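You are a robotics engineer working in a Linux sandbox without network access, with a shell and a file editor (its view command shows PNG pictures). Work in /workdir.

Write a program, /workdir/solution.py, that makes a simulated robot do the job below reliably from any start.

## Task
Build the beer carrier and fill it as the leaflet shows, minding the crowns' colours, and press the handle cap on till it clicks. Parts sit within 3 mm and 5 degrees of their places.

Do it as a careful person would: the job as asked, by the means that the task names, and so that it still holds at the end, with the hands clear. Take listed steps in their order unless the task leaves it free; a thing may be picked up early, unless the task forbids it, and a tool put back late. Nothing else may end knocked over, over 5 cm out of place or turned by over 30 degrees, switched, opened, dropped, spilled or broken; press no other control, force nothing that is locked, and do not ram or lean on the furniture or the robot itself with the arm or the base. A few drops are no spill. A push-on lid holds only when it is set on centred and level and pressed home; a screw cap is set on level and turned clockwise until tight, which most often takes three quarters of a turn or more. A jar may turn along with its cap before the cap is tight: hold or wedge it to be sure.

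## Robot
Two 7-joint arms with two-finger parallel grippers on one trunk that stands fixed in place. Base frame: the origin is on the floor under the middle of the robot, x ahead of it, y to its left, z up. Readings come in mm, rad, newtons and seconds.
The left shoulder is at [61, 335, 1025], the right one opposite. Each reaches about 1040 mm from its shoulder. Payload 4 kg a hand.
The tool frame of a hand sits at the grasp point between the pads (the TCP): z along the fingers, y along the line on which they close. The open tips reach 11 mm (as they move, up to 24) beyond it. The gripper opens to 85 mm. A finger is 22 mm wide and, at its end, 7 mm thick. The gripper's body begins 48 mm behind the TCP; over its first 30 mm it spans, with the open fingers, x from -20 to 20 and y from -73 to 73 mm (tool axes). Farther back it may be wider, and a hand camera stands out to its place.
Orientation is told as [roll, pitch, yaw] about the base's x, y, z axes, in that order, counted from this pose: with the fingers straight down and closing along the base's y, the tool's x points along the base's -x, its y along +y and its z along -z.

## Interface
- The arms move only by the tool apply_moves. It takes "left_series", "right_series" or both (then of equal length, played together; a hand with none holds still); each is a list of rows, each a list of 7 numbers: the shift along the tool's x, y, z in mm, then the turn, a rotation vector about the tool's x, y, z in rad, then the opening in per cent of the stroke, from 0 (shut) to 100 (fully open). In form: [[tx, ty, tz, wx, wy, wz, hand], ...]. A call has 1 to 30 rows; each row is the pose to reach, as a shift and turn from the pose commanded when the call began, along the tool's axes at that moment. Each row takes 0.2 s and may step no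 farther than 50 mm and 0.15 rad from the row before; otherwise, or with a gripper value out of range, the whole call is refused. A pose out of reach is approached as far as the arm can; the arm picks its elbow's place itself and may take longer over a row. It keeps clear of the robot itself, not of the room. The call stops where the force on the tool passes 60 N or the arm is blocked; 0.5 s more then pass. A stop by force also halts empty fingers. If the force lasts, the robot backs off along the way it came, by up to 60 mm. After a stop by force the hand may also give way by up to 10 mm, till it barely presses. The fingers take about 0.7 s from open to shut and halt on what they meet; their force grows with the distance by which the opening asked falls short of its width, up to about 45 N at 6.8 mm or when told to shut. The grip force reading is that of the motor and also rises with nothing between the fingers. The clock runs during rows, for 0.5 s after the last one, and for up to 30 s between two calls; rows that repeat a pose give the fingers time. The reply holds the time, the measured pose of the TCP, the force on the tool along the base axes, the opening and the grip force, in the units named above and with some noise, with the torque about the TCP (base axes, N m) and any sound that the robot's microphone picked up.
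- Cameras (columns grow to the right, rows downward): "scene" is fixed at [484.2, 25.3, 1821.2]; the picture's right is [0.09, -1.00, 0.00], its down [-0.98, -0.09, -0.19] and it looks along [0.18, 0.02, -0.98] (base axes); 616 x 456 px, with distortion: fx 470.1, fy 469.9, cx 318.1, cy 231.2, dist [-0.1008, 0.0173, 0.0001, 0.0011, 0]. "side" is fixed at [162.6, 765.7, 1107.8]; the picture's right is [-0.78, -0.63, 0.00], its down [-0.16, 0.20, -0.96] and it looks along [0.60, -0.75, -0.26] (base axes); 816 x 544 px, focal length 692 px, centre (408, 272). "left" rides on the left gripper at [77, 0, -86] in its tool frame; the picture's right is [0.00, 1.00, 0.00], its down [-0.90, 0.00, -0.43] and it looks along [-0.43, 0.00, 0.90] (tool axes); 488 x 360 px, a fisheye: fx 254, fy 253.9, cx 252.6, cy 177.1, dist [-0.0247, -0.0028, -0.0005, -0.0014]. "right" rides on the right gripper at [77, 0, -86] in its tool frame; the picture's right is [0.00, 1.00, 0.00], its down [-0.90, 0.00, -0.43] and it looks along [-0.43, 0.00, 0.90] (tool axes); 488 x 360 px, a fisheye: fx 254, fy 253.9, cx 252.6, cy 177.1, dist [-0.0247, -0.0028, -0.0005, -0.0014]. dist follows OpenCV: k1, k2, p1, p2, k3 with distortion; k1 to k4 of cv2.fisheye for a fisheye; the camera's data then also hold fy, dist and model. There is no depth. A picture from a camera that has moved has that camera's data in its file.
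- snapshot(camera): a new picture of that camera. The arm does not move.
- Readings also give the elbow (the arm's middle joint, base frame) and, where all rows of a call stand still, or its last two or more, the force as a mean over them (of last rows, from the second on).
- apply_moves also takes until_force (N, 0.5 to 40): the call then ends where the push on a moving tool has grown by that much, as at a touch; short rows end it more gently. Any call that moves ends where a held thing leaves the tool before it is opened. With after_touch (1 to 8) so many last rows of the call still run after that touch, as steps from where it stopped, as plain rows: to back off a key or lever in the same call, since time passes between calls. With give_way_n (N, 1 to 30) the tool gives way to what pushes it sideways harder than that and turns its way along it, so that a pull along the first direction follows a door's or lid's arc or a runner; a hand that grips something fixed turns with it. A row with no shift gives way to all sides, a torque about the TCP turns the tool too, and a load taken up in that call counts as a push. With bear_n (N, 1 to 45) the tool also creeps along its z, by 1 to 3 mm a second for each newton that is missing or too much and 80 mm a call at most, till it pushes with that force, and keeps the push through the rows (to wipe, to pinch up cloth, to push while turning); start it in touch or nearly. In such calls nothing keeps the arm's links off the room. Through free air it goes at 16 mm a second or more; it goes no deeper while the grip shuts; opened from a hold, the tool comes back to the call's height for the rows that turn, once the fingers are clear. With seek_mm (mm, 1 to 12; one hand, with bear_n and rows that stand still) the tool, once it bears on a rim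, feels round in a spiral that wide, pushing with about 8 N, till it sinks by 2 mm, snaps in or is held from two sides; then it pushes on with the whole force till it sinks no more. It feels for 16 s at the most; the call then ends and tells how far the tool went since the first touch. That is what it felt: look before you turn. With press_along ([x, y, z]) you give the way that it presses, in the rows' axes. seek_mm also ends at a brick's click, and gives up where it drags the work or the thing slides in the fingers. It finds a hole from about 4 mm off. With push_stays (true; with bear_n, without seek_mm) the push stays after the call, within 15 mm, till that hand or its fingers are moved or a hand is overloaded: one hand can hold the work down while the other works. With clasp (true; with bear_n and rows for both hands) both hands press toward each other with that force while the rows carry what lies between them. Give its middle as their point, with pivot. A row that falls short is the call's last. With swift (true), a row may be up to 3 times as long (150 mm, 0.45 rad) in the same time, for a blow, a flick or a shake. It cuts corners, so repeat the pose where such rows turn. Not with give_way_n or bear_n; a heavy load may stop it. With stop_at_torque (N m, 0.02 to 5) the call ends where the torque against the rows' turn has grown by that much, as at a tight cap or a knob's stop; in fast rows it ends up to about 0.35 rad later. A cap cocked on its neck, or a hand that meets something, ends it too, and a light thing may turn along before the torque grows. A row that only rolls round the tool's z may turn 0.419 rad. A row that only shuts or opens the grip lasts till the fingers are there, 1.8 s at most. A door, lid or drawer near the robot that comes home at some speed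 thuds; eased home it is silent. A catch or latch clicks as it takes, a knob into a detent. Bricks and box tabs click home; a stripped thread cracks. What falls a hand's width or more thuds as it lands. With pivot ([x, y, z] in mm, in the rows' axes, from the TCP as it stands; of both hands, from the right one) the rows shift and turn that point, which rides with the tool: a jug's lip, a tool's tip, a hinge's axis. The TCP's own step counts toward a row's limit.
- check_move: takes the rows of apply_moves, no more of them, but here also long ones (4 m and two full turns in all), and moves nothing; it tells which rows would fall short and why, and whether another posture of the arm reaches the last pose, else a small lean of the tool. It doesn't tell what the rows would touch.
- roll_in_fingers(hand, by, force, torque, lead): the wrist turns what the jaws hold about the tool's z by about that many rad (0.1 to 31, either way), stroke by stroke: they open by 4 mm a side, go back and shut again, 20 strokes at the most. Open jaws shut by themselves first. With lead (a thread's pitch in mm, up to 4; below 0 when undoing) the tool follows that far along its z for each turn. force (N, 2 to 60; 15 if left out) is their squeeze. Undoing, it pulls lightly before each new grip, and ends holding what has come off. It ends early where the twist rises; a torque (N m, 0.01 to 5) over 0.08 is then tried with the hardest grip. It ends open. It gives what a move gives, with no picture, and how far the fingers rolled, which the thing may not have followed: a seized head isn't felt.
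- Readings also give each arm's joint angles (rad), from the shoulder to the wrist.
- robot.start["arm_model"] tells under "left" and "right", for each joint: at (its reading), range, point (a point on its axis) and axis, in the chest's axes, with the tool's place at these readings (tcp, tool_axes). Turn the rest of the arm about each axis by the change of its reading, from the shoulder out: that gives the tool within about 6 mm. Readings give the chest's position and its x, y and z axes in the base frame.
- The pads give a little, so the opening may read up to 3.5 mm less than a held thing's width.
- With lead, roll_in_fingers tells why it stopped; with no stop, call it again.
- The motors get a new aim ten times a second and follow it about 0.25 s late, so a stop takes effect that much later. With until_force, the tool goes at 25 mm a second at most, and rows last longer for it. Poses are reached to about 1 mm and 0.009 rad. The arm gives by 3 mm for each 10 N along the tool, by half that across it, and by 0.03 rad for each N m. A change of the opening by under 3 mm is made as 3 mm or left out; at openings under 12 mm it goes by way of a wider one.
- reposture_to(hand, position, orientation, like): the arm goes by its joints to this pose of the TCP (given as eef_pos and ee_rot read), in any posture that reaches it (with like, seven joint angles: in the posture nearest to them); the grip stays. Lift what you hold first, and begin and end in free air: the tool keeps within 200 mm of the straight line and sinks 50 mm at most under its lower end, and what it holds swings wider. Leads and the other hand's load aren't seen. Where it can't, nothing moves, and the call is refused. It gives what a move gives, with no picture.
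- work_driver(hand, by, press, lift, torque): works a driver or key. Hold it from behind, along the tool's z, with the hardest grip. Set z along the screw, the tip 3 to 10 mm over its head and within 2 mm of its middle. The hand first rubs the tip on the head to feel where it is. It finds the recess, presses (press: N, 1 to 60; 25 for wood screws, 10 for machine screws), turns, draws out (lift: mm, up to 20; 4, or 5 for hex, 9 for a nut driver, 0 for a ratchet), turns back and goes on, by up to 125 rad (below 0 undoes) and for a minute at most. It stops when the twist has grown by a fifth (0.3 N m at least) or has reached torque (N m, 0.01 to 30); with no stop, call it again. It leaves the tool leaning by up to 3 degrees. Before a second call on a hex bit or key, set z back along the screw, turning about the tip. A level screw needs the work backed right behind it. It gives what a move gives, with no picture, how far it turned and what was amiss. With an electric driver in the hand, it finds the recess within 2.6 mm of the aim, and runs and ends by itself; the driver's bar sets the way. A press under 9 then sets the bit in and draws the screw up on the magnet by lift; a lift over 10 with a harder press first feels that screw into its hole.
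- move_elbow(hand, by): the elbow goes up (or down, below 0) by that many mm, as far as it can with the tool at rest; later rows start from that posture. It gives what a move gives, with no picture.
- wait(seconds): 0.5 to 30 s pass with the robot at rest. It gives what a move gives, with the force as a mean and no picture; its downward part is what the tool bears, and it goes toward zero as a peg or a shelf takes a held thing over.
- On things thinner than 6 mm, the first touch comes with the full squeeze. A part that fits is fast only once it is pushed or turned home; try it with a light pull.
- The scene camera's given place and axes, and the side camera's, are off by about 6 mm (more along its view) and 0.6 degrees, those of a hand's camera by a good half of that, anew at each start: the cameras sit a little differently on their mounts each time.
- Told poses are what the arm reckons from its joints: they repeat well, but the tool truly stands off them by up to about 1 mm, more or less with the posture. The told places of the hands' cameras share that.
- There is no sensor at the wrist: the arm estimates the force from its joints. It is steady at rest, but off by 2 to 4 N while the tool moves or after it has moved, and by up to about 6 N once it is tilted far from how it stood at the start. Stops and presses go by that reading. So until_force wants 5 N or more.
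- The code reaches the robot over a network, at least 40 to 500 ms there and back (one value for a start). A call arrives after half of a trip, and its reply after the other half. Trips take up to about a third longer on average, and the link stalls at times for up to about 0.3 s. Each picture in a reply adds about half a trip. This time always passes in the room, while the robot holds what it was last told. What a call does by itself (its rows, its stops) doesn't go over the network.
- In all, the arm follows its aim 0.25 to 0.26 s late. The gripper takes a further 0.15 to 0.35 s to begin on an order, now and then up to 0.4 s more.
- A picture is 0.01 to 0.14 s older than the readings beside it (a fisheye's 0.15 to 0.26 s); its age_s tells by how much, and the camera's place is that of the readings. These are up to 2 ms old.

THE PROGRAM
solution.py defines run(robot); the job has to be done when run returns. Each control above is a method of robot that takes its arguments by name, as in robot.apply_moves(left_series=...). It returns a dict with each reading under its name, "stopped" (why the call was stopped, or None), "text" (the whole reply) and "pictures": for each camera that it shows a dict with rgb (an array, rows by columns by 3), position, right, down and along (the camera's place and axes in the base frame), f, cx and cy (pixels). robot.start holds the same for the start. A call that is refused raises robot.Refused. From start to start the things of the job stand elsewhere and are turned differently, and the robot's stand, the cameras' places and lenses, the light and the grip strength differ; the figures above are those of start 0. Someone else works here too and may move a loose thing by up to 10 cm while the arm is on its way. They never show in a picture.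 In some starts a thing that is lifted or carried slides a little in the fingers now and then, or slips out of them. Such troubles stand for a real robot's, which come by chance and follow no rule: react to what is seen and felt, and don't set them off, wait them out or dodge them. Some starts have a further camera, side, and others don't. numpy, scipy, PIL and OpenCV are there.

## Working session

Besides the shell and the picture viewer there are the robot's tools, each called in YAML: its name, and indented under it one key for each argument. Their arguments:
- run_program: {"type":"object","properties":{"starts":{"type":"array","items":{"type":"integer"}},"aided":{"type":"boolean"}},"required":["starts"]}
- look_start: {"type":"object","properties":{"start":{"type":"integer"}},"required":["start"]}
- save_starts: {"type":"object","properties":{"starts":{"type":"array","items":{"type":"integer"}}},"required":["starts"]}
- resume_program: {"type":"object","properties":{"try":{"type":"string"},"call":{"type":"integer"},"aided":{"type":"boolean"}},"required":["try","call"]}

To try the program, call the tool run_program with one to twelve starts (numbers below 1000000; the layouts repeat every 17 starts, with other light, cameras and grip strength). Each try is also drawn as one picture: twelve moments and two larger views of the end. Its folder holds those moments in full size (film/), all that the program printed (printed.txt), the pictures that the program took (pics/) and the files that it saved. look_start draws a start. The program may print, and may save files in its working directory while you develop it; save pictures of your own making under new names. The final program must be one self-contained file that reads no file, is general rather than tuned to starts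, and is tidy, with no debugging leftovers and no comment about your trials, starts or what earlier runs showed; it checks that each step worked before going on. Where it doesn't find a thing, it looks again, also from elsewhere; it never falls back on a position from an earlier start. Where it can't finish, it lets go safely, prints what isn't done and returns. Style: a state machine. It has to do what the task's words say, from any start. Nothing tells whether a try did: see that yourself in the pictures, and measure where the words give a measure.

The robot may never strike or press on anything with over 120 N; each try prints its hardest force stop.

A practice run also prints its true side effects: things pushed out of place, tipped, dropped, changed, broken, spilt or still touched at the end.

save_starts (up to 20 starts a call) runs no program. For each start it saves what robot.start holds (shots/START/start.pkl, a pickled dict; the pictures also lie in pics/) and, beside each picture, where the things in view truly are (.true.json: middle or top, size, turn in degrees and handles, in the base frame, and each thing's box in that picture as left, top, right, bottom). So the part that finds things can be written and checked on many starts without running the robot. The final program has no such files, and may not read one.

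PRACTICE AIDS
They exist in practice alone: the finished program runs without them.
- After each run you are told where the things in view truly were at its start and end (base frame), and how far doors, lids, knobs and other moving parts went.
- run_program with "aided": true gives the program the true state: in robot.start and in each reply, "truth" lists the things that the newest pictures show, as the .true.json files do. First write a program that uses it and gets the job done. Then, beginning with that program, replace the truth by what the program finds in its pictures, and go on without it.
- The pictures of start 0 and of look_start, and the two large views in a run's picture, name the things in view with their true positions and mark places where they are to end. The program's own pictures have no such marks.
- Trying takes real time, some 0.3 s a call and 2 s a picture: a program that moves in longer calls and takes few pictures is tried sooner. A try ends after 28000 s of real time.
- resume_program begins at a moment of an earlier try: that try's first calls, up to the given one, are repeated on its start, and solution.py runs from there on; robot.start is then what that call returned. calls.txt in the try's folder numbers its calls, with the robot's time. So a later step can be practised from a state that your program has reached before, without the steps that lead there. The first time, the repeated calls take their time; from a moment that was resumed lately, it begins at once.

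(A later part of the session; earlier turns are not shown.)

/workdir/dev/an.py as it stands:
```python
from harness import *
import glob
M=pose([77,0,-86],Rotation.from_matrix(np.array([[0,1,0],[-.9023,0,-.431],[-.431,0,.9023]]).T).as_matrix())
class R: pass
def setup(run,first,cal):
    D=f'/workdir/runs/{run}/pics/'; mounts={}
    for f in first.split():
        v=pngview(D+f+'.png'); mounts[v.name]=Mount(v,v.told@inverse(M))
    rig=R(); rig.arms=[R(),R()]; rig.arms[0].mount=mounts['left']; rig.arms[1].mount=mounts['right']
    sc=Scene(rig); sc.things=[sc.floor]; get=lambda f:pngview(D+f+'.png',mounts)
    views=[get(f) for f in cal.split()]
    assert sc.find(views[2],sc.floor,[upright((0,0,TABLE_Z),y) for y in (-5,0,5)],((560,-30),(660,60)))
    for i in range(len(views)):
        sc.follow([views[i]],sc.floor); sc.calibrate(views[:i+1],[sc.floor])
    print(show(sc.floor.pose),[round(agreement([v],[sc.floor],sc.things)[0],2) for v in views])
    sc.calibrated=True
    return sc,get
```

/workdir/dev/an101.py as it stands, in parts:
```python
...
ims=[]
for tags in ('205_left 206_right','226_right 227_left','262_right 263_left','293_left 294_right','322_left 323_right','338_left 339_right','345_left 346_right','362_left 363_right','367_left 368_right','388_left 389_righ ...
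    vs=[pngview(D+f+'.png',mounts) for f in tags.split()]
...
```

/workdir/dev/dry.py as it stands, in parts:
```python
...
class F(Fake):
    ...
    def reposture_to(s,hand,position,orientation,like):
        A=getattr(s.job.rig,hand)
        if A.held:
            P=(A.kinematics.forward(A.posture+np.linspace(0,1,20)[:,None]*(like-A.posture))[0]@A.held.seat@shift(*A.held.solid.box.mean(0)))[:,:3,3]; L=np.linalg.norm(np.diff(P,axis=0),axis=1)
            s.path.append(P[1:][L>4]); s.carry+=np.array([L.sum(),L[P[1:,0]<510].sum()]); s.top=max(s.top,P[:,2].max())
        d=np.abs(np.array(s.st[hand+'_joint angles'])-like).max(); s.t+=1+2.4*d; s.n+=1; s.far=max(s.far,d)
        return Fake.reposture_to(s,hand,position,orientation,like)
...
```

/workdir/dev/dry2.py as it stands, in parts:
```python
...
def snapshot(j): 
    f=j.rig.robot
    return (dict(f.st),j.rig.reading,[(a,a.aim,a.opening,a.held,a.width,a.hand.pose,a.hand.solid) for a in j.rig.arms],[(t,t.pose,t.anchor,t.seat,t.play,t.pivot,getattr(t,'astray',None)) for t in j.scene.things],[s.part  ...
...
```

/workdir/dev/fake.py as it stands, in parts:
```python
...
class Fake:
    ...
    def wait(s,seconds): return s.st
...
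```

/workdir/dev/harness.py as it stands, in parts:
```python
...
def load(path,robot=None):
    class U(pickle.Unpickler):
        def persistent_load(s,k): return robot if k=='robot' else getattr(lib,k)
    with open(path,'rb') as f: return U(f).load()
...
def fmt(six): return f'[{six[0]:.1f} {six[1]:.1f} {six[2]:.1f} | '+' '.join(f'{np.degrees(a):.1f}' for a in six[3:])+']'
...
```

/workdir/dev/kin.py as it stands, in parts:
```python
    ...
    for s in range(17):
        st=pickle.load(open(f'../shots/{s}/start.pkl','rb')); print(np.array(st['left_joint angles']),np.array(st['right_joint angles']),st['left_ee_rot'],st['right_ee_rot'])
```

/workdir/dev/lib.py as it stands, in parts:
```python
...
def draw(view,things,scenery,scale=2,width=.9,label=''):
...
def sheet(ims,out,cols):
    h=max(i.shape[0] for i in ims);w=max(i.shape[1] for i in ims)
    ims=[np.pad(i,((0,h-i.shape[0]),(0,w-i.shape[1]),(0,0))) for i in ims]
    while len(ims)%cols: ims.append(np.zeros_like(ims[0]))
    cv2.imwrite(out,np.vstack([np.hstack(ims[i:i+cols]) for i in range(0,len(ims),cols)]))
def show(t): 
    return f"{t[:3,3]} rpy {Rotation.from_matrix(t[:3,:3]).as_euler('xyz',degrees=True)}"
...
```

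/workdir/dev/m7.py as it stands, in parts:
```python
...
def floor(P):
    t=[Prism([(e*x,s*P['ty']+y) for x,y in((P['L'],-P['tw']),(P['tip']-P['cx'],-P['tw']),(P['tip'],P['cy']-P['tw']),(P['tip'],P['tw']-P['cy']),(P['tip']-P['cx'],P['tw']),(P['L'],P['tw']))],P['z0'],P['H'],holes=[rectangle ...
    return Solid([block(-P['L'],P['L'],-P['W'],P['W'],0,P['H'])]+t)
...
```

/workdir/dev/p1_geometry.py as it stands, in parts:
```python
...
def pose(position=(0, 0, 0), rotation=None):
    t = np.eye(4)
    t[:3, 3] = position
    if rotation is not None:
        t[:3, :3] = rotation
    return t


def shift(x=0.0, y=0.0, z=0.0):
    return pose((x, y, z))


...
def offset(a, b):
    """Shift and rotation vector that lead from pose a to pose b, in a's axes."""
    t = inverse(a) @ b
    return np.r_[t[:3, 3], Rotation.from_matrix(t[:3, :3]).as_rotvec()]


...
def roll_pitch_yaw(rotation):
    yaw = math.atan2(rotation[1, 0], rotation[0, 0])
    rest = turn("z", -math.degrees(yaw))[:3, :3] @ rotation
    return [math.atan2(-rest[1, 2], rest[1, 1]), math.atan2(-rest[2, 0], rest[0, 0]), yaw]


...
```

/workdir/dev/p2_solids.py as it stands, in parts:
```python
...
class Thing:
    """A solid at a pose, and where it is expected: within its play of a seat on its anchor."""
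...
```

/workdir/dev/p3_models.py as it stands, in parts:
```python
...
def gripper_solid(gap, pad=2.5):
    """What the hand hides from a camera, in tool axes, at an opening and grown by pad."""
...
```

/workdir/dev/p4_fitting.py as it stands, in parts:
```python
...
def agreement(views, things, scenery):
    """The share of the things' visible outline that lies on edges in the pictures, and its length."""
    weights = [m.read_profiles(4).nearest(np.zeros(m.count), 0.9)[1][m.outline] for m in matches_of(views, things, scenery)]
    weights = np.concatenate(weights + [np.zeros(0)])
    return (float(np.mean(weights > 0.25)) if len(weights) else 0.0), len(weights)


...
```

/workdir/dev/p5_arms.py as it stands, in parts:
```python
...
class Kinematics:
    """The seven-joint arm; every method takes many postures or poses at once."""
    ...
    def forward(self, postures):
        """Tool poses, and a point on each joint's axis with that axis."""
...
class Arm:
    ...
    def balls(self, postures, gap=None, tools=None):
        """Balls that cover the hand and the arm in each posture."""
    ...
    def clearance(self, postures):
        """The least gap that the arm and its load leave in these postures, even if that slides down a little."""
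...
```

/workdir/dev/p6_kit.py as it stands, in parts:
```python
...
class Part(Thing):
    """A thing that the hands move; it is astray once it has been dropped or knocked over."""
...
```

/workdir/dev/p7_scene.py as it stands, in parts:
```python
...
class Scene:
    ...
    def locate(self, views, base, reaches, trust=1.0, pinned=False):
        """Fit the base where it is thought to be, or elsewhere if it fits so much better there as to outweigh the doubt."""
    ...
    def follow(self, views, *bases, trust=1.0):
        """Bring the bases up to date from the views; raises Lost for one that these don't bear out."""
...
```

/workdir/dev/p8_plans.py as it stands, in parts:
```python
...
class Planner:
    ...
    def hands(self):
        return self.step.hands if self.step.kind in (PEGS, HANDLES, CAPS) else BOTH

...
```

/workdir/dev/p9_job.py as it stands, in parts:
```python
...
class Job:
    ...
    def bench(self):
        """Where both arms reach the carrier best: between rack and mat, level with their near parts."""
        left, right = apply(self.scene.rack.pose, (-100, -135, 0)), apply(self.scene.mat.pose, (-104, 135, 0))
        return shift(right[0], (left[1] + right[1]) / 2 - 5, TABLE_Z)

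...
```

```bash
cat /workdir/dev/dry.py
```

```text
"""Plans the whole job on the kinematic stand-in, with perfect vision."""
import lib,sys,time
from lib import *
from fake import Fake
LAY=pickle.load(open('/workdir/dev/layouts.pkl','rb'))
class F(Fake):
    t=0; verbose=False; path=[]
    def put(s,h,q): r=Fake.put(s,h,q); r['stopped']=None; return r
    def reposture_to(s,hand,position,orientation,like):
        A=getattr(s.job.rig,hand)
        if A.held:
            P=(A.kinematics.forward(A.posture+np.linspace(0,1,20)[:,None]*(like-A.posture))[0]@A.held.seat@shift(*A.held.solid.box.mean(0)))[:,:3,3]; L=np.linalg.norm(np.diff(P,axis=0),axis=1)
            s.path.append(P[1:][L>4]); s.carry+=np.array([L.sum(),L[P[1:,0]<510].sum()]); s.top=max(s.top,P[:,2].max())
        d=np.abs(np.array(s.st[hand+'_joint angles'])-like).max(); s.t+=1+2.4*d; s.n+=1; s.far=max(s.far,d)
        return Fake.reposture_to(s,hand,position,orientation,like)
    def apply_moves(s,**k):
        j=s.job
        if j.pressing and len(k.get(j.pressing.name+'_series',[])) in(7,8): k={**k,j.pressing.name+'_series':k[j.pressing.name+'_series'][:3]}
        r=Fake.apply_moves(s,**k)
        for h in('left','right'):
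            if h+'_series' in k:
                if k[h+'_series'][-1][6]==0:
                    A=getattr(j.rig,h); r[h+'_finger_gap']=A.width if A.held else 30 if j.state is State.SET_FLOOR else j.plan.grip.width if A is j.arm else 0
        r['text']='heard: snap'; return r
    def floor_touch(s): pass
_travel=Arm.travel
def travel(s,ways,gap=None,spare=(),margin=2.,thorough=True):
    try: return _travel(s,ways,gap,spare,margin,thorough)
    except NoWay:
        if thorough: print('   NOWAY',s.name,'now',round(s.clearance(s.posture[None]),1),why(s,ways,gap,spare,margin))
        raise
Arm.travel=travel
VERB=len(sys.argv)>1 and sys.argv[1]=='v'
def dry(n,verbose,hook=None):
    f=F(n); f.n=0; f.far=0; j=f.job=Job(f); sc=j.scene
    poses=dict(zip((sc.floor,sc.rack,sc.mat),LAY[n]))
    def find(view,base,*a): base.rest_on(None,base.pose,LOOSE); base.put(poses[base]); return True
    sc.find=find; sc.confirm=lambda *a,**k:None; sc.follow=lambda *a,**k:None; sc.match=lambda *a:1; sc.calibrate=sc.settle=lambda *v:None; sc.adopt=lambda v:setattr(sc,'calibrated',True)
    bs=[p for p in sc.parts if p.kind is BOTTLES]; sc.crown_colour=lambda v,b:['black','yellow','red','yellow','red','black'][bs.index(b)]
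    j.short_of_seat=lambda:np.zeros(3)
    f.pressed=lambda:None
    t0=time.time(); line=''; lib.agreement=lambda *a:(1,0)
    while j.state is not State.END:
        if os.environ.get('UPTO') and j.steps[int(os.environ['UPTO'])].part: break
        if hook and hook(j): break
        st=j.state; t=time.time(); ft=f.t; f.n=0; f.far=0; f.carry=np.zeros(2); f.top=0; j.advance()
        if st is State.CHOOSE and j.state is State.FETCH:
            if verbose: print(line)
            line=f'{j.step.name[:26]:26} {j.arm.name[0]} part{sc.parts.index(j.part)} grip{[g is j.plan.grip for g in j.part.grips].index(True)} cost {j.plan.cost:.1f} m{j.plan.margin} |'
        if f.n or time.time()-t>1: line+=f' {st.value} {f.n}x {f.t-ft:.0f}s cpu{time.time()-t:.1f}'+(f' len {f.carry[0]:.0f} off {f.carry[1]:.0f} top {f.top:.0f}' if f.carry[0] else '')
    print(line); print('start',n,'done',sum(s.part is not None for s in j.steps),'of',len(j.steps),f'transit {f.t:.0f}s cpu {time.time()-t0:.0f}s calls {f.calls}')
    return j
if __name__=='__main__':
    for n in sys.argv[2:]: dry(int(n),sys.argv[1]=='v')
```

```bash
cd /workdir/dev; cat fake.py | head -40; cat > t107.py <<'E'
from lib import *
from fake import Fake
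f=Fake(5); j=Job(f); A=j.rig.left
a=np.array([0.777, 0.447, -0.023, 1.419, 0.719, 1.293, -1.672]); b=np.array([-0.286, 0.429, -0.021, 2.281, 1.286, -0.653, -0.557])
P=Thing('p',PANEL,shift(598,124,740))
for s in np.linspace(0,1,15):
    q=(a+s*(b-a))[None]; T=A.kinematics.forward(q)[0][0]
    print(round(s,2),T[:3,3].round(),T[:3,2].round(2),round(P.clearance(A.balls(q,85),100),1))
E
OMP_NUM_THREADS=1 python t107.py; tail -3 ../runs/020_start107/calls.txt; ls ../runs/020_start107/film
```

```text
"""Kinematic stand-in for the robot, to check plans without the simulator."""
from lib import *
class Fake:
    class Refused(Exception): pass
    def __init__(s,n):
        s.start=pickle.load(open(f'/workdir/shots/{n}/start.pkl','rb')); s.st=dict(s.start)
        s.start['truth']=json.load(open(f'/workdir/shots/{n}/pics/000_scene.true.json'))['things']
        s.K={h:Kinematics(s.start,h) for h in('left','right')}; s.calls=0
    def put(s,h,q):
        T=s.K[h].forward(q[None])[0][0]; s.st=dict(s.st); s.calls+=1
        s.st[h+'_joint angles']=q.tolist(); s.st[h+'_eef_pos']=T[:3,3].tolist()
        s.st[h+'_ee_rot']=Rotation.from_matrix(T[:3,:3]@TOOL_AT_REST).as_euler('xyz').tolist(); return s.st
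    def reposture_to(s,hand,position,orientation,like):
        T=pose(position,Rotation.from_euler('xyz',orientation).as_matrix()@TOOL_AT_REST)
        return s.put(hand,s.K[hand].reach(np.array([like]),T)[0][0])
    def apply_moves(s,left_series=None,right_series=None,**k):
        for h,rows in(('left',left_series),('right',right_series)):
            if rows:
                T=toolpose(s.st,h); q=np.array([s.st[h+'_joint angles']])
                for r in rows:
                    q,ok=s.K[h].reach(q,T@nudge(np.array(r[:6])),5)
                    if not ok[0]: print('FAKE: row not reached',h,q)
                s.put(h,q[0]); s.st[h+'_finger_gap']=max(rows[-1][6]*.85,6)
        return s.st
    def wait(s,seconds): return s.st
    def snapshot(s,camera):
        return {'pictures':{camera:s.start['pictures'][camera]},'truth':s.start['truth']}
0.0 [ 548.  110. 1072.] [ 0.48  0.4  -0.78] 85.3
0.07 [ 580.  131. 1057.] [ 0.52  0.37 -0.77] 60.9
0.14 [ 607.  153. 1042.] [ 0.56  0.33 -0.76] 46.0
0.21 [ 629.  175. 1027.] [ 0.59  0.3  -0.75] 42.3
0.29 [ 646.  196. 1012.] [ 0.61  0.25 -0.75] 42.9
0.36 [657. 216. 997.] [ 0.63  0.2  -0.75] 35.9
0.43 [662. 234. 981.] [ 0.64  0.15 -0.75] 34.4
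0.5 [662. 250. 966.] [ 0.65  0.09 -0.75] 45.1
0.57 [657. 263. 952.] [ 0.65  0.03 -0.76] 60.1
0.64 [647. 273. 939.] [ 0.65 -0.04 -0.76] 72.0
0.71 [633. 280. 928.] [ 0.65 -0.12 -0.75] 83.2
0.79 [616. 283. 920.] [ 0.64 -0.2  -0.74] 91.1
0.86 [595. 283. 917.] [ 0.64 -0.28 -0.72] 99.0
0.93 [573. 280. 917.] [ 0.63 -0.36 -0.69] 100
1.0 [549. 275. 922.] [ 0.63 -0.44 -0.64] 100
256 646.2 s reposture_to
257 647.6 s wait
258 648.1 s snapshot
00_636s.png
01_636s.png
02_636s.png
03_648s.png
04_648s.png
05_648s.png
06_648s.png
07_648s.png
08_648s.png
09_648s.png
10_648s.png
11_648s.png
```

```bash
cd /workdir/runs/020_start107; python - <<E
import cv2,numpy as np
f=cv2.imread('film.png'); print(f.shape, cv2.imread('film/11_648s.png').shape)
h=f.shape[0]; cv2.imwrite('/workdir/v/a.png',f[int(h*0.55):])
E
```

```text
(1000, 1280, 3) (400, 640, 3)
```

View /workdir/v/a.png

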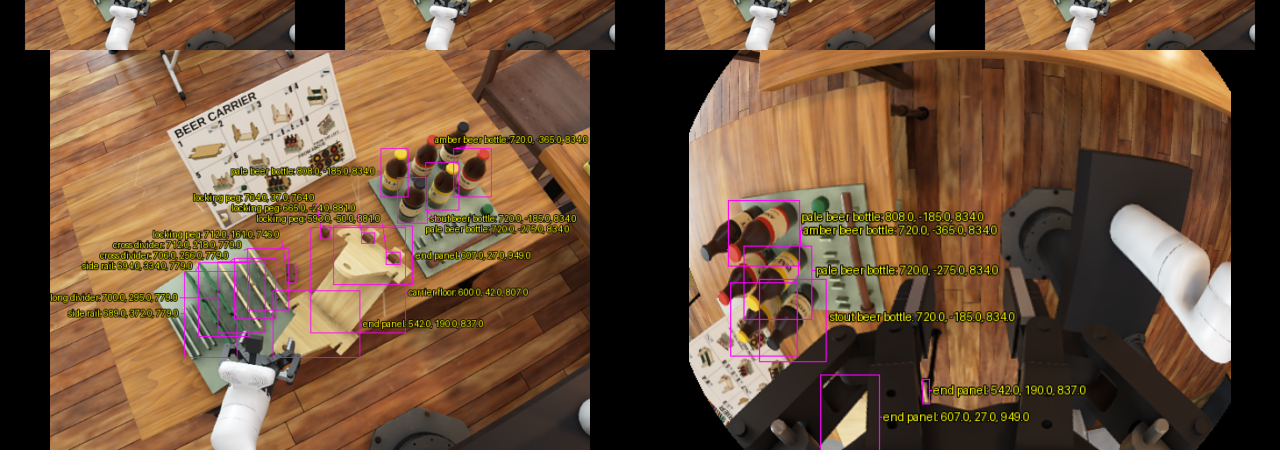

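```bash
cd /workdir/runs; cat 01[2-6]*/log.txt | grep -A1 "repos" | grep "^     |" | sed 's/[0-9.-]\+/N/g' | sort | uniq -c | sort -rn | head; cat 01[2-6]*/log.txt | grep REFUSED | sed 's/#[0-9]*//; s/[0-9.-]\+/N/g' | sort | uniq -c | sort -rn | head; cat 01[2-6]*/log.txt | grep -c repos
```

```text
      1      | stopped (left hand): the held thing left the tool; the commanded pose is now the measured one
      1      | heard: thud, thud
     83    reposture_to REFUSED it found no way there; nothing moved
5966
```

```bash
cd /workdir; cat > solution.py <<'E'
import sys; sys.path.insert(0,'/workdir/dev')
from lib import *
def run(robot):
    K=Kinematics(pickle.load(open('/workdir/shots/5/start.pkl','rb')),'left')
    st=[robot.wait(seconds=0.5)]
    def go(q,tag=''):
        T=K.forward(q[None])[0][0]; q0=np.array(st[0]['left_joint angles']); t0=st[0]['time_s']
        try: r=robot.reposture_to(hand='left',position=T[:3,3].tolist(),orientation=roll_pitch_yaw(T[:3,:3]@TOOL_AT_REST),like=q.tolist())
        except robot.Refused as e: print(tag,'refused',q-q0); return
        st[0]=r; P=K.forward(q0+np.linspace(0,1,30)[:,None]*(q-q0))[0][:,:3,3]
        print(tag,'dq',q-q0,'max %.2f'%np.abs(q-q0).max(),'len %.0f'%np.linalg.norm(np.diff(P,axis=0),axis=1).sum(),'t %.2f'%(r['time_s']-t0),'miss %.2f'%np.abs(r['left_joint angles']-q).max(),r['stopped'] or '')
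    o=np.array([.6,0,0,0,0,0,0])
    a=np.array([0.777, 0.447, -0.023, 1.419, 0.719, 1.293, -1.672])+o; b=np.array([-0.286, 0.429, -0.021, 2.281, 1.286, -0.653, -0.557])+o
    go(a,'a'); go(b,'a>b'); go(a,'b>a')
    for s in (.5,1,.75,.5,.25,0,.6,0,.7,0,.8,0,.9,0): go(a+s*(b-a),f's{s}')
    for j,d in ((6,.3),(6,1),(6,2),(5,-1),(5,-2),(4,1),(0,.5)):
        go(a+np.eye(7)[j]*d,f'j{j}'); go(a,'back')
    print(st[0]['text'][:300])
E
```

```text
(no output)
```

resume_program:
  try: "017_start107"
  call: 255

```text
start 107: the program ran to its end; ended at 763 s after 32 calls; force stops 0; side effects: none; picture: runs/021_start107/film.png
truly, at the start (base frame, mm): carrier floor middle [654.0, 27.0, 752.0], turned -88.0 degrees; end panel middle [676.0, 455.0, 872.0], turned 8.0 degrees; end panel middle [682.0, 414.0, 872.0], turned 8.0 degrees; side rail middle [689.0, 372.0, 779.0], turned 8.0 degrees; side rail middle [694.0, 334.0, 779.0], turned 8.0 degrees; long divider middle [700.0, 295.0, 779.0], turned 8.0 degrees; cross divider middle [706.0, 256.0, 779.0], turned 8.0 degrees; cross divider middle [712.0, 218.0, 779.0], turned 8.0 degrees; locking peg middle [632.0, -170.0, 772.0], turned -90.0 degrees; locking peg middle [632.0, -222.0, 772.0], turned -90.0 degrees; locking peg middle [632.0, -274.0, 772.0], turned -90.0 degrees; locking peg middle [632.0, -326.0, 772.0], turned -90.0 degrees; stout beer bottle middle [720.0, -185.0, 834.0], turned -140.0 degrees; pale beer bottle middle [720.0, -275.0, 834.0], turned -115.0 degrees; amber beer bottle middle [720.0, -365.0, 834.0], turned -90.0 degrees; pale beer bottle middle [808.0, -185.0, 834.0], turned -65.0 degrees
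truly, at the end (base frame, mm): carrier floor middle [598.0, 22.0, 752.0], turned -90.0 degrees; end panel middle [598.0, 124.0, 863.0], turned 0.0 degrees; end panel middle [598.0, -80.0, 863.0], turned 0.0 degrees; side rail middle [689.0, 372.0, 779.0], turned 8.0 degrees; side rail middle [694.0, 334.0, 779.0], turned 8.0 degrees; long divider middle [700.0, 295.0, 779.0], turned 8.0 degrees; cross divider middle [706.0, 256.0, 779.0], turned 8.0 degrees; cross divider middle [712.0, 218.0, 779.0], turned 8.0 degrees; locking peg middle [712.0, 161.0, 746.0], turned 161.0 degrees; locking peg middle [764.0, 37.0, 764.0], turned -75.0 degrees; stout beer bottle middle [720.0, -185.0, 834.0], turned -140.0 degrees; pale beer bottle middle [720.0, -275.0, 834.0], turned -115.0 degrees; amber beer bottle middle [720.0, -365.0, 834.0], turned -90.0 degrees; pale beer bottle middle [808.0, -185.0, 834.0], turned -65.0 degrees; amber beer bottle middle [808.0, -275.0, 834.0], turned -40.0 degrees; stout beer bottle middle [808.0, -365.0, 834.0], turned -15.0 degrees
.28 -0.98  0.56] max 0.98 len 146 t 3.80 miss 0.03 
s0.75 dq [ 0.29  0.    0.03 -0.22 -0.14  0.48 -0.28] max 0.48 len 79 t 2.60 miss 0.07 
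s0.5 dq [ 0.32  0.    0.07 -0.21 -0.09  0.47 -0.35] max 0.47 len 66 t 2.40 miss 0.02 
s0.25 dq [ 0.25  0.   -0.03 -0.22 -0.14  0.5  -0.28] max 0.50 len 90 t 2.60 miss 0.03 
s0 dq [ 0.24  0.   -0.03 -0.21 -0.13  0.49 -0.29] max 0.49 len 130 t 2.50 miss 0.02 
s0.6 dq [-0.66 -0.01 -0.02  0.51  0.35 -1.16  0.66] max 1.16 len 247 t 4.50 miss 0.02 
s0 dq [ 0.63  0.01 -0.02 -0.52 -0.36  1.17 -0.65] max 1.17 len 248 t 4.40 miss 0.01 
s0.7 dq [-0.76 -0.01 -0.01  0.6   0.4  -1.36  0.78] max 1.36 len 274 t 5.10 miss 0.04 
s0 dq [ 0.77  0.01  0.04 -0.6  -0.37  1.34 -0.81] max 1.34 len 269 t 5.00 miss 0.01 
s0.8 dq [-0.85 -0.02  0.    0.69  0.45 -1.56  0.9 ] max 1.56 len 300 t 5.60 miss 0.02 
s0 dq [ 0.83  0.02 -0.02 -0.69 -0.46  1.56 -0.88] max 1.56 len 300 t 5.60 miss 0.01 
s0.9 dq [-0.97 -0.01 -0.01  0.77  0.51 -1.74  1.  ] max 1.74 len 331 t 6.10 miss 0.03 
s0 dq [ 0.97  0.02  0.02 -0.77 -0.51  1.73 -1.01] max 1.73 len 327 t 6.20 miss 0.01 
j6 dq [ 0.    0.    0.01 -0.   -0.    0.    0.3 ] max 0.30 len 1 t 2.10 miss 0.01 
back dq [ 0.01 -0.    0.01  0.   -0.   -0.   -0.3 ] max 0.30 len 1 t 1.90 miss 0.00 
j6 dq [-0.  0. -0.  0.  0.  0.  1.] max 1.00 len 1 t 4.00 miss 0.03 
back dq [ 0.02  0.    0.03  0.   -0.01 -0.01 -0.99] max 0.99 len 1 t 4.00 miss 0.01 
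j6 dq [-0.   -0.   -0.01  0.    0.01 -0.    1.99] max 1.99 len 1 t 7.00 miss 0.04 
back dq [ 0.02 -0.01  0.04  0.01 -0.02 -0.01 -1.99] max 1.99 len 1 t 6.80 miss 0.03 
j5 dq [-0.02  0.   -0.03 -0.    0.01 -0.99 -0.01] max 0.99 len 309 t 4.20 miss 0.01 
back dq [-0.   -0.   -0.    0.01  0.01  0.99 -0.  ] max 0.99 len 310 t 4.10 miss 0.02 
j5 refused [-0.02  0.   -0.02  0.    0.01 -1.99 -0.  ]
back dq [-0.02  0.   -0.02  0.    0.01  0.01 -0.  ] max 0.02 len 1 t 1.50 miss 0.02 
j4 dq [-0.02  0.   -0.02  0.    1.01  0.   -0.  ] max 1.01 len 298 t 4.00 miss 0.01 
back dq [ 0.01  0.    0.01  0.   -1.    0.   -0.01] max 1.00 len 298 t 4.10 miss 0.01 
j0 refused [ 0.5  -0.    0.01  0.   -0.   -0.    0.  ]
back dq [ 0.   -0.    0.01  0.   -0.   -0.    0.  ] max 0.01 len 1 t 1.50 miss 0.01 
time_s: 762.5
left_eef_pos: [338.5, -127.2, 1072.2]
left_ee_rot: [-0.023, 0.681, -3.086]
left_wrist_force: [-1.0, -0.3, -1.8]
left_moment: [-0.05, -0.36, 0.11]
left_finger_gap: 85.2
left_finger_force: 0.1
left_joint angles: [1.375, 0.449, -0.028, 1.417, 0.723, 1.297, -1.676]
left_elbow: [101.0, 152.
```

```bash
cd /workdir; cat > solution.py <<'E'
import sys; sys.path.insert(0,'/workdir/dev')
from lib import *
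def run(robot):
    K=Kinematics(pickle.load(open('/workdir/shots/5/start.pkl','rb')),'left')
    st=[robot.wait(seconds=0.5)]
    def go(q,tag=''):
        T=K.forward(q[None])[0][0]; q0=np.array(st[0]['left_joint angles']); t0=st[0]['time_s']
        try: r=robot.reposture_to(hand='left',position=T[:3,3].tolist(),orientation=roll_pitch_yaw(T[:3,:3]@TOOL_AT_REST),like=q.tolist())
        except robot.Refused as e: print(tag,'refused',q-q0); return
        st[0]=r
        t=robot.snapshot(camera="scene").get("truth"); t = t["things"] if isinstance(t, dict) else t
        f=[(x.get("centre"), x.get("yaw")) for x in t if "floor" in x["name"]]
        print(tag,'t %.1f'%(r['time_s']-t0),'miss %.2f'%np.abs(r['left_joint angles']-q).max(),r['stopped'] or '',f)
        return f and np.abs(np.array(f[0][0])-(598,22,752)).max()>2
    a=np.array([0.777, 0.447, -0.023, 1.419, 0.719, 1.293, -1.672]); b=np.array([-0.286, 0.429, -0.021, 2.281, 1.286, -0.653, -0.557])
    for s in (.15,.3,.45,.6,.8,1,.5,0,.6,0,.75,0,.9,0,1):
        if go(a+s*(b-a),f's{s}'): break
E
head -c 700 runs/021_start107/printed.txt
```

```text
a dq [0.6 0.  0.  0.  0.  0.  0. ] max 0.60 len 321 t 2.60 miss 0.01 
a>b dq [-1.06 -0.02  0.01  0.87  0.56 -1.95  1.11] max 1.95 len 366 t 6.70 miss 0.03 
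b>a dq [ 1.08  0.02  0.03 -0.86 -0.56  1.93 -1.12] max 1.93 len 362 t 6.70 miss 0.03 
s0.5 dq [-0.51 -0.01  0.03  0.43  0.27 -0.98  0.56] max 0.98 len 219 t 4.00 miss 0.01 
s1 dq [-0.52 -0.01  0.01  0.43  0.28 -0.98  0.56] max 0.98 len 146 t 3.80 miss 0.03 
s0.75 dq [ 0.29  0.    0.03 -0.22 -0.14  0.48 -0.28] max 0.48 len 79 t 2.60 miss 0.07 
s0.5 dq [ 0.32  0.    0.07 -0.21 -0.09  0.47 -0.35] max 0.47 len 66 t 2.40 miss 0.02 
s0.25 dq [ 0.25  0.   -0.03 -0.22 -0.14  0.5  -0.28] max 0.50 len 90 t 2.60 miss 0.03 
s0 dq [ 0.24  0.   -0.03 -
```

resume_program:
  try: "017_start107"
  call: 255
  aided: true

```text
start 107: the program ran to its end; ended at 707 s after 31 calls; force stops 1, the hardest at 83 N; side effects: none; picture: runs/022_start107/film.png
truly, at the start (base frame, mm): carrier floor middle [654.0, 27.0, 752.0], turned -88.0 degrees; end panel middle [676.0, 455.0, 872.0], turned 8.0 degrees; end panel middle [682.0, 414.0, 872.0], turned 8.0 degrees; side rail middle [689.0, 372.0, 779.0], turned 8.0 degrees; side rail middle [694.0, 334.0, 779.0], turned 8.0 degrees; long divider middle [700.0, 295.0, 779.0], turned 8.0 degrees; cross divider middle [706.0, 256.0, 779.0], turned 8.0 degrees; cross divider middle [712.0, 218.0, 779.0], turned 8.0 degrees; locking peg middle [632.0, -170.0, 772.0], turned -90.0 degrees; locking peg middle [632.0, -222.0, 772.0], turned -90.0 degrees; locking peg middle [632.0, -274.0, 772.0], turned -90.0 degrees; locking peg middle [632.0, -326.0, 772.0], turned -90.0 degrees; stout beer bottle middle [720.0, -185.0, 834.0], turned -140.0 degrees; pale beer bottle middle [720.0, -275.0, 834.0], turned -115.0 degrees; amber beer bottle middle [720.0, -365.0, 834.0], turned -90.0 degrees; pale beer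 bottle middle [808.0, -185.0, 834.0], turned -65.0 degrees
truly, at the end (base frame, mm): carrier floor middle [602.0, -17.0, 752.0], turned -83.0 degrees; end panel middle [587.0, 95.0, 864.0], turned 7.0 degrees; end panel middle [615.0, -118.0, 863.0], turned 7.0 degrees; side rail middle [689.0, 372.0, 779.0], turned 8.0 degrees; side rail middle [694.0, 334.0, 779.0], turned 8.0 degrees; long divider middle [700.0, 295.0, 779.0], turned 8.0 degrees; cross divider middle [706.0, 256.0, 779.0], turned 8.0 degrees; cross divider middle [712.0, 218.0, 779.0], turned 8.0 degrees; locking peg middle [581.0, -135.0, 769.0], turned -83.0 degrees; locking peg middle [712.0, 161.0, 746.0], turned 161.0 degrees; locking peg middle [653.0, -125.0, 768.0], turned -83.0 degrees; locking peg middle [764.0, 37.0, 764.0], turned -75.0 degrees; stout beer bottle middle [720.0, -185.0, 834.0], turned -140.0 degrees; pale beer bottle middle [720.0, -275.0, 834.0], turned -115.0 degrees; amber beer bottle middle [720.0, -365.0, 834.0], turned -90.0 degrees; pale beer bottle middle [808.0, -185.0, 834.0], turned -65.0 degrees
s0.15 t 2.0 miss 0.01  [([598.0, 22.0, 752.0], -90.0)]
s0.3 t 2.5 miss 0.02  [([598.0, 22.0, 752.0], -90.0)]
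s0.45 t 2.7 miss 0.02  [([598.0, 22.0, 752.0], -90.0)]
s0.6 t 2.5 miss 0.03  [([598.0, 22.0, 752.0], -90.0)]
s0.8 t 2.9 miss 0.04  [([598.0, 22.0, 752.0], -90.0)]
s1 t 2.7 miss 0.01  [([598.0, 22.0, 752.0], -90.0)]
s0.5 t 4.5 miss 0.04  [([598.0, 22.0, 752.0], -90.0)]
s0 t 4.6 miss 0.02  [([598.0, 22.0, 752.0], -90.0)]
s0.6 t 5.0 miss 0.02  [([598.0, 22.0, 752.0], -90.0)]
s0 t 5.1 miss 0.02  [([598.0, 22.0, 752.0], -90.0)]
s0.75 t 5.9 miss 0.04  [([598.0, 22.0, 752.0], -90.0)]
s0 t 5.8 miss 0.00  [([598.0, 22.0, 752.0], -90.0)]
s0.9 t 6.9 miss 0.04  [([598.0, 22.0, 752.0], -90.0)]
s0 t 6.8 miss 0.01  [([598.0, 22.0, 752.0], -90.0)]
s1 t 5.2 miss 0.77 stopped (left hand): the force on the tool passed its limit at 83 N (the readings are from after the stop); the commanded pose is now the measured one [([602.0, -17.0, 752.0], -83.0)]
```

```bash
cd /workdir/dev; ls ../runs/017_start111/pics | grep png | head -20 | tr '\n' ' '; sed -n '150,192p' ../runs/017_start111/calls.txt | tr '\n' ';'; tail -1 ../runs/017_start111/calls.txt
```

```text
000_left.png 000_right.png 000_scene.png 000_side.png 005_left.png 010_right.png 016_right.png 024_right.png 029_right.png 035_right.png 040_right.png 044_right.png 048_right.png 052_left.png 057_left.png 064_left.png 068_left.png 072_left.png 076_right.png 082_left.png 150 330.7 s apply_moves;151 332.5 s apply_moves;152 334.9 s apply_moves;153 337.0 s reposture_to;154 338.4 s apply_moves;155 340.6 s apply_moves;156 341.8 s wait;157 341.9 s snapshot;158 342.1 s snapshot;159 344.3 s apply_moves;160 345.5 s apply_moves;161 347.0 s apply_moves;162 348.4 s apply_moves;163 349.2 s apply_moves;164 353.8 s apply_moves;165 358.6 s apply_moves;166 359.6 s reposture_to;167 360.6 s apply_moves;168 362.6 s apply_moves;169 365.0 s reposture_to;170 366.1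 s wait;171 366.2 s snapshot;172 366.4 s snapshot;173 368.3 s apply_moves;174 370.1 s apply_moves;175 372.1 s apply_moves;176 374.6 s reposture_to;177 376.0 s apply_moves;178 378.0 s apply_moves;179 379.2 s wait;180 379.3 s snapshot;181 379.5 s snapshot;182 381.2 s apply_moves;183 382.4 s apply_moves;184 383.8 s apply_moves;185 384.6 s apply_moves;186 389.3 s apply_moves;187 390.7 s apply_moves;188 392.2 s apply_moves;189 394.7 s apply_moves;190 395.9 s wait;191 396.0 s snapshot;192 396.2 s snapshot;196 438.1 s reposture_to
```

```bash
cd /workdir/dev; cat > an111.py <<'E'
from an import *
sc,get=setup('017_start111','005_left 010_right','029_right 035_right 040_right 044_right 052_left 057_left 064_left 068_left')
panels=[Part(PANELS,sc.floor,shift(0,y*PANEL_Y),(0.5,2,0.5,0.03,0.002,0.02)) for y in (-1,)]
sc.things+=panels
ims=[]
p=Part(PANELS,None,np.eye(4),(2,2,2,0.005,0.025,0.005))
for tags,z in (('161_right',None),('180_right',42),('190_right',14),('205_right',42),('215_right',14),('226_right',0)):
    vs=[get(f) for f in tags.split()]
    if z==14: vs[0].hands=[Thing('h',gripper_solid(0),vs[0].hands[0].pose)]
    try: sc.follow(vs,sc.floor)
    except Lost: print('lost')
    if z is not None:
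        if p not in sc.things: sc.things.append(p)
        p.put(sc.floor.pose@shift(0,PANEL_Y+42*(z>0),z)); sc.locate(vs,p,(3.,7.,16.),pinned=True)
    print(tags,show(sc.floor.pose),[fmt(offset(q.expected,q.pose)) for q in panels],fmt(offset(sc.floor.pose@shift(y=PANEL_Y),p.pose)),['%.2f/%d'%agreement(vs,[t],sc.things) for t in sc.things[:4]])
    ims+=[draw(v,sc.things,sc.things,1.2,label=tags) for v in vs]
sheet(ims,'/workdir/v/a.png',3)
E
OMP_NUM_THREADS=1 timeout 500 python -u an111.py
```

```text
[601.1   13.68 740.94] rpy [-0.04  0.06  0.09] [0.97, 0.98, 0.85, 0.97, 0.96, 0.94, 0.83, 0.99]
161_right [600.89   8.45 740.  ] rpy [-0.01 -0.02  0.19] ['[0.1 3.4 0.5 | 3.3 -0.0 0.2]'] [-601.1 -107.5 -739.8 | 0.0 0.0 -0.2] ['0.77/82', '0.99/68']
180_right [599.61  14.23 740.76] rpy [-0.01  0.01  0.18] ['[0.3 0.6 0.3 | 1.9 0.0 -3.2]'] [2.0 43.5 39.4 | 0.4 -0.1 0.2] ['0.84/142', '0.69/97', '0.94/206']
190_right [600.18  14.17 740.21] rpy [-0.01 -0.    0.1 ] ['[0.1 -4.0 0.1 | -2.6 0.0 0.3]'] [-0.4 41.4 16.0 | 0.0 0.2 0.1] ['0.98/137', '0.55/56', '0.91/116']
205_right [601.57   3.53 740.44] rpy [0.01 0.01 0.9 ] ['[-0.0 -1.2 -0.1 | 0.1 0.0 -0.4]'] [-3.4 48.8 42.8 | 0.4 0.9 -0.6] ['0.92/165', '0.96/191', '0.93/195']
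215_right [601.55   3.47 740.23] rpy [-0.02  0.    0.79] ['[-0.0 -1.3 -0.0 | -0.1 0.0 -0.3]'] [-0.2 41.5 14.8 | -0.1 0.1 0.0] ['0.99/136', '0.98/53', '0.90/110']
226_right [601.71   3.16 740.1 ] rpy [-0.01  0.    0.87] ['[-0.1 -1.2 0.0 | -0.0 0.0 -0.4]'] [0.2 1.0 -0.4 | -0.1 -0.1 -0.0] ['1.00/68', '1.00/50', '0.97/70']
```

View /workdir/v/a.png

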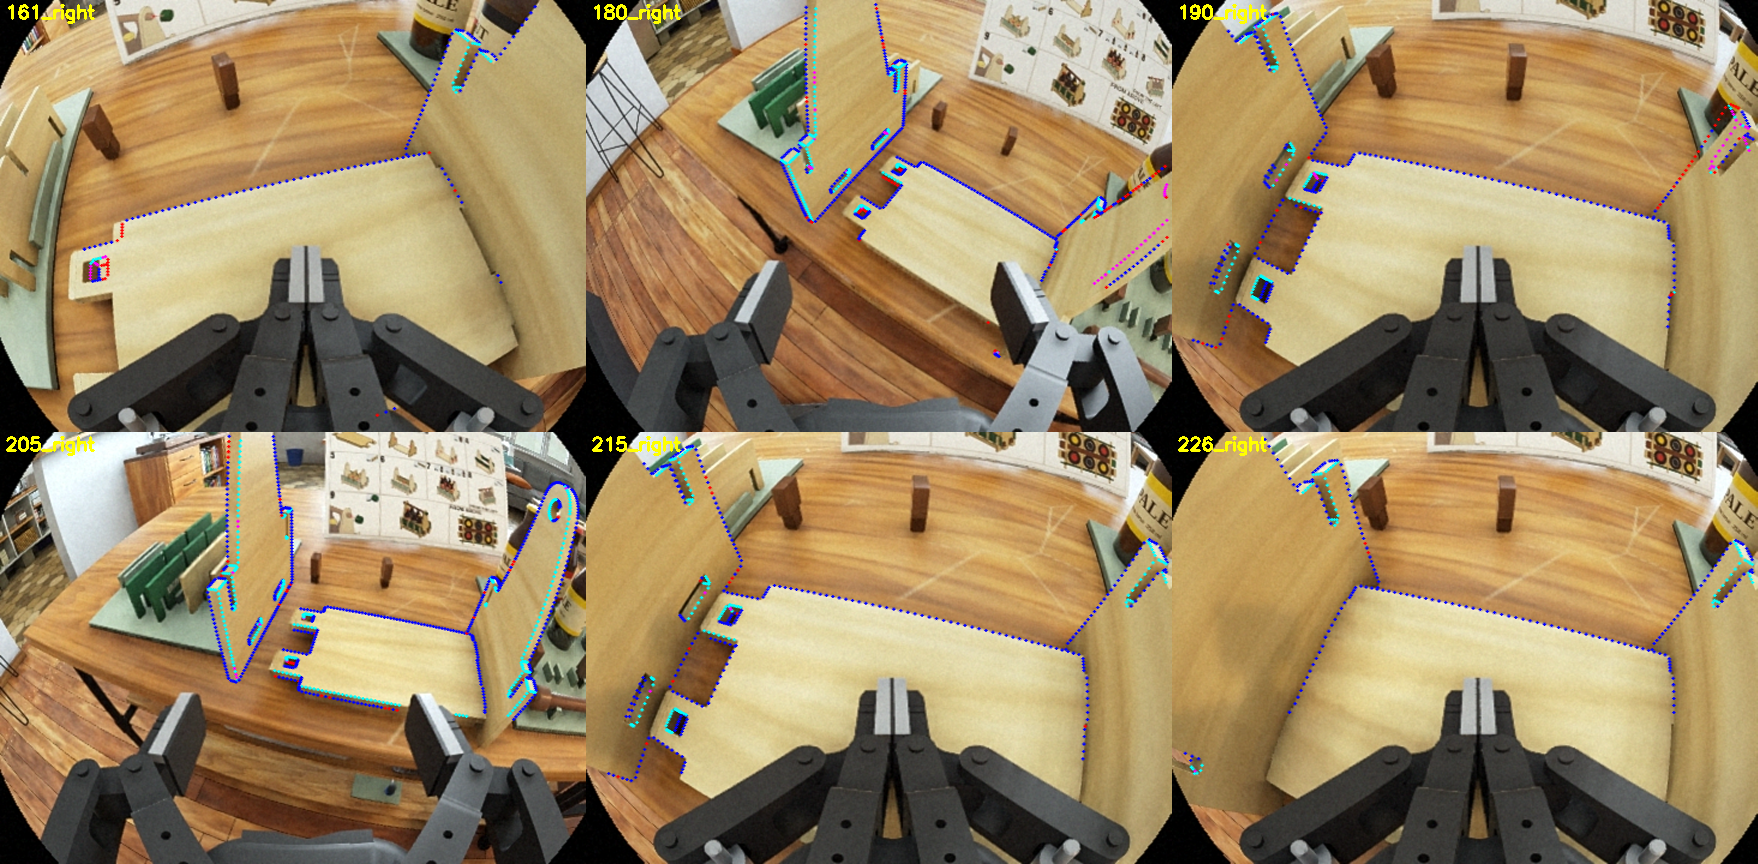

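```bash
cd /workdir/dev; cat > drift.py <<'E'
from harness import *
import glob
for d in sorted(glob.glob('/workdir/runs/01[56]_*')):
    fs=sorted(glob.glob(d+'/ck/*.pkl')); out={}
    for f in fs[3::3]:
        try: j=load(f)
        except Exception: continue
        n=sum(s.part is not None for s in j.steps)
        if n in(3,4,6,8,10,13,19): 
            o=offset(j.bench(),j.scene.floor.pose); out[n]=f'{o[0]:.0f},{o[1]:.1f},{np.degrees(o[5]):.1f}'
    print(d[-11:],' | '.join(out.values()))
E
OMP_NUM_THREADS=1 timeout 500 python drift.py
```

```text
015_start32 -3,3.0,-0.1 | -0,1.3,0.1 | -1,3.6,-0.1 | -0,3.6,-0.0 | 0,3.0,0.0 | -3,-11.2,3.2 | -0,-13.5,3.3
015_start33 2,-1.7,-0.2 | -1,-0.7,-0.3 | -2,-0.5,-0.3 | -2,-2.7,-0.3 | -1,-2.1,-0.5 | 1,0.4,-0.3 | 0,3.6,-0.4
015_start34 2,-0.9,0.3 | -1,1.0,0.4 | -0,2.1,0.3 | -1,-0.7,0.2 | 1,0.5,0.0 | 2,3.5,0.4 | 1,4.1,0.1
015_start35 2,0.5,-0.3 | -2,0.9,-0.3 | -1,2.2,-0.3 | -1,-0.0,-0.1 | 0,0.4,-0.3 | 1,2.1,-0.0 | 0,0.8,-0.1
015_start36 2,0.7,-0.0 | 0,1.2,-0.1 | 1,3.8,-0.3 | -0,1.4,-0.1 | 2,1.9,-0.1 | 2,4.5,0.1 | 5,6.1,0.0
015_start37 -1,3.1,0.2 | 1,3.2,0.3 | 0,5.8,-0.2 | 0,5.5,-0.0 | 1,4.9,-0.1
015_start39 
015_start42 -0,2.8,0.0 | 1,0.7,0.1 | -1,1.7,0.2 | -0,3.2,0.5 | -1,2.0,0.5 | 2,3.5,0.5 | 4,1.6,0.4
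015_start44 2,2.0,0.1 | 1,-0.9,0.1 | 0,1.2,0.0 | 2,1.1,0.2 | 2,1.3,0.1 | 2,-0.3,0.3 | 2,-1.6,0.1
015_start46 4,-0.3,0.1 | 0,-1.0,0.2 | -1,0.8,-0.0 | -1,-2.3,0.1 | 1,-2.3,-0.1 | 2,-2.0,0.0 | 0,-0.8,-0.1
015_start47 1,2.1,0.0 | -2,2.5,0.3 | -0,5.2,-0.0 | -1,3.4,-0.0 | -0,2.8,0.1 | -0,5.5,0.3 | 3,7.9,0.1
015_start48 
016_start32 -2,0.6,-0.0 | 0,-1.8,0.1 | -0,1.1,-0.3 | -0,2.1,-0.1 | 0,1.1,0.0 | 1,2.3,0.1 | 3,2.5,-0.1
016_start37 -1,2.3,-0.0 | -1,2.6,0.1 | -1,4.7,-0.4 | -1,4.8,-0.2 | -0,3.9,-0.3 | -0,-0.2,-0.8 | 6,7.2,-0.2
016_start39 -1,1.0,0.1 | -2,2.1,0.4 | -2,2.5,-0.1 | -2,1.5,0.0 | -1,1.1,-0.0 | -1,3.7,0.2 | 1,2.2,0.1
016_start48 3,0.1,0.2 | 0,2.3,0.4 | 0,2.7,0.1 | 1,-4.9,0.1 | 3,-3.6,-0.0 | 1,-1.3,0.2 | 2,2.5,-0.0
016_start55 2,2.8,0.3 | 3,-0.5,0.2 | 1,3.6,0.0 | 3,3.6,0.1 | 2,3.5,-0.0 | 4,1.8,0.0 | 4,1.0,-0.1
016_start57 -0,0.1,0.4 | -2,0.8,0.5 | -2,1.4,0.1 | -2,0.2,0.2 | -1,0.6,0.1 | -0,2.6,0.4 | 2,4.9,0.2
016_start58 5,2.0,-0.2 | 1,0.0,-0.2 | 0,2.1,-0.2 | 1,-1.4,-0.2 | 3,-0.2,-0.4 | 2,-1.4,-0.5 | -3,1.8,-0.4
016_start60 1,-0.3,-0.4 | 1,0.6,-0.3 | -0,1.7,-0.5 | -0,-0.5,-0.5 | 1,-0.1,-0.6 | 1,2.1,-0.4 | 2,4.1,-0.6
016_start62 0,1.9,0.2 | 1,2.6,0.3 | -0,2.3,0.4 | -1,1.9,0.4 | -0,1.1,0.3 | -0,4.1,0.5 | 4,4.1,0.4
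016_start63 0,1.4,0.0 | 1,-2.8,0.1 | 1,0.8,0.0 | 2,0.0,0.2 | 2,-0.3,0.2 | 2,-2.0,0.3 | -2,-4.6,0.2
```

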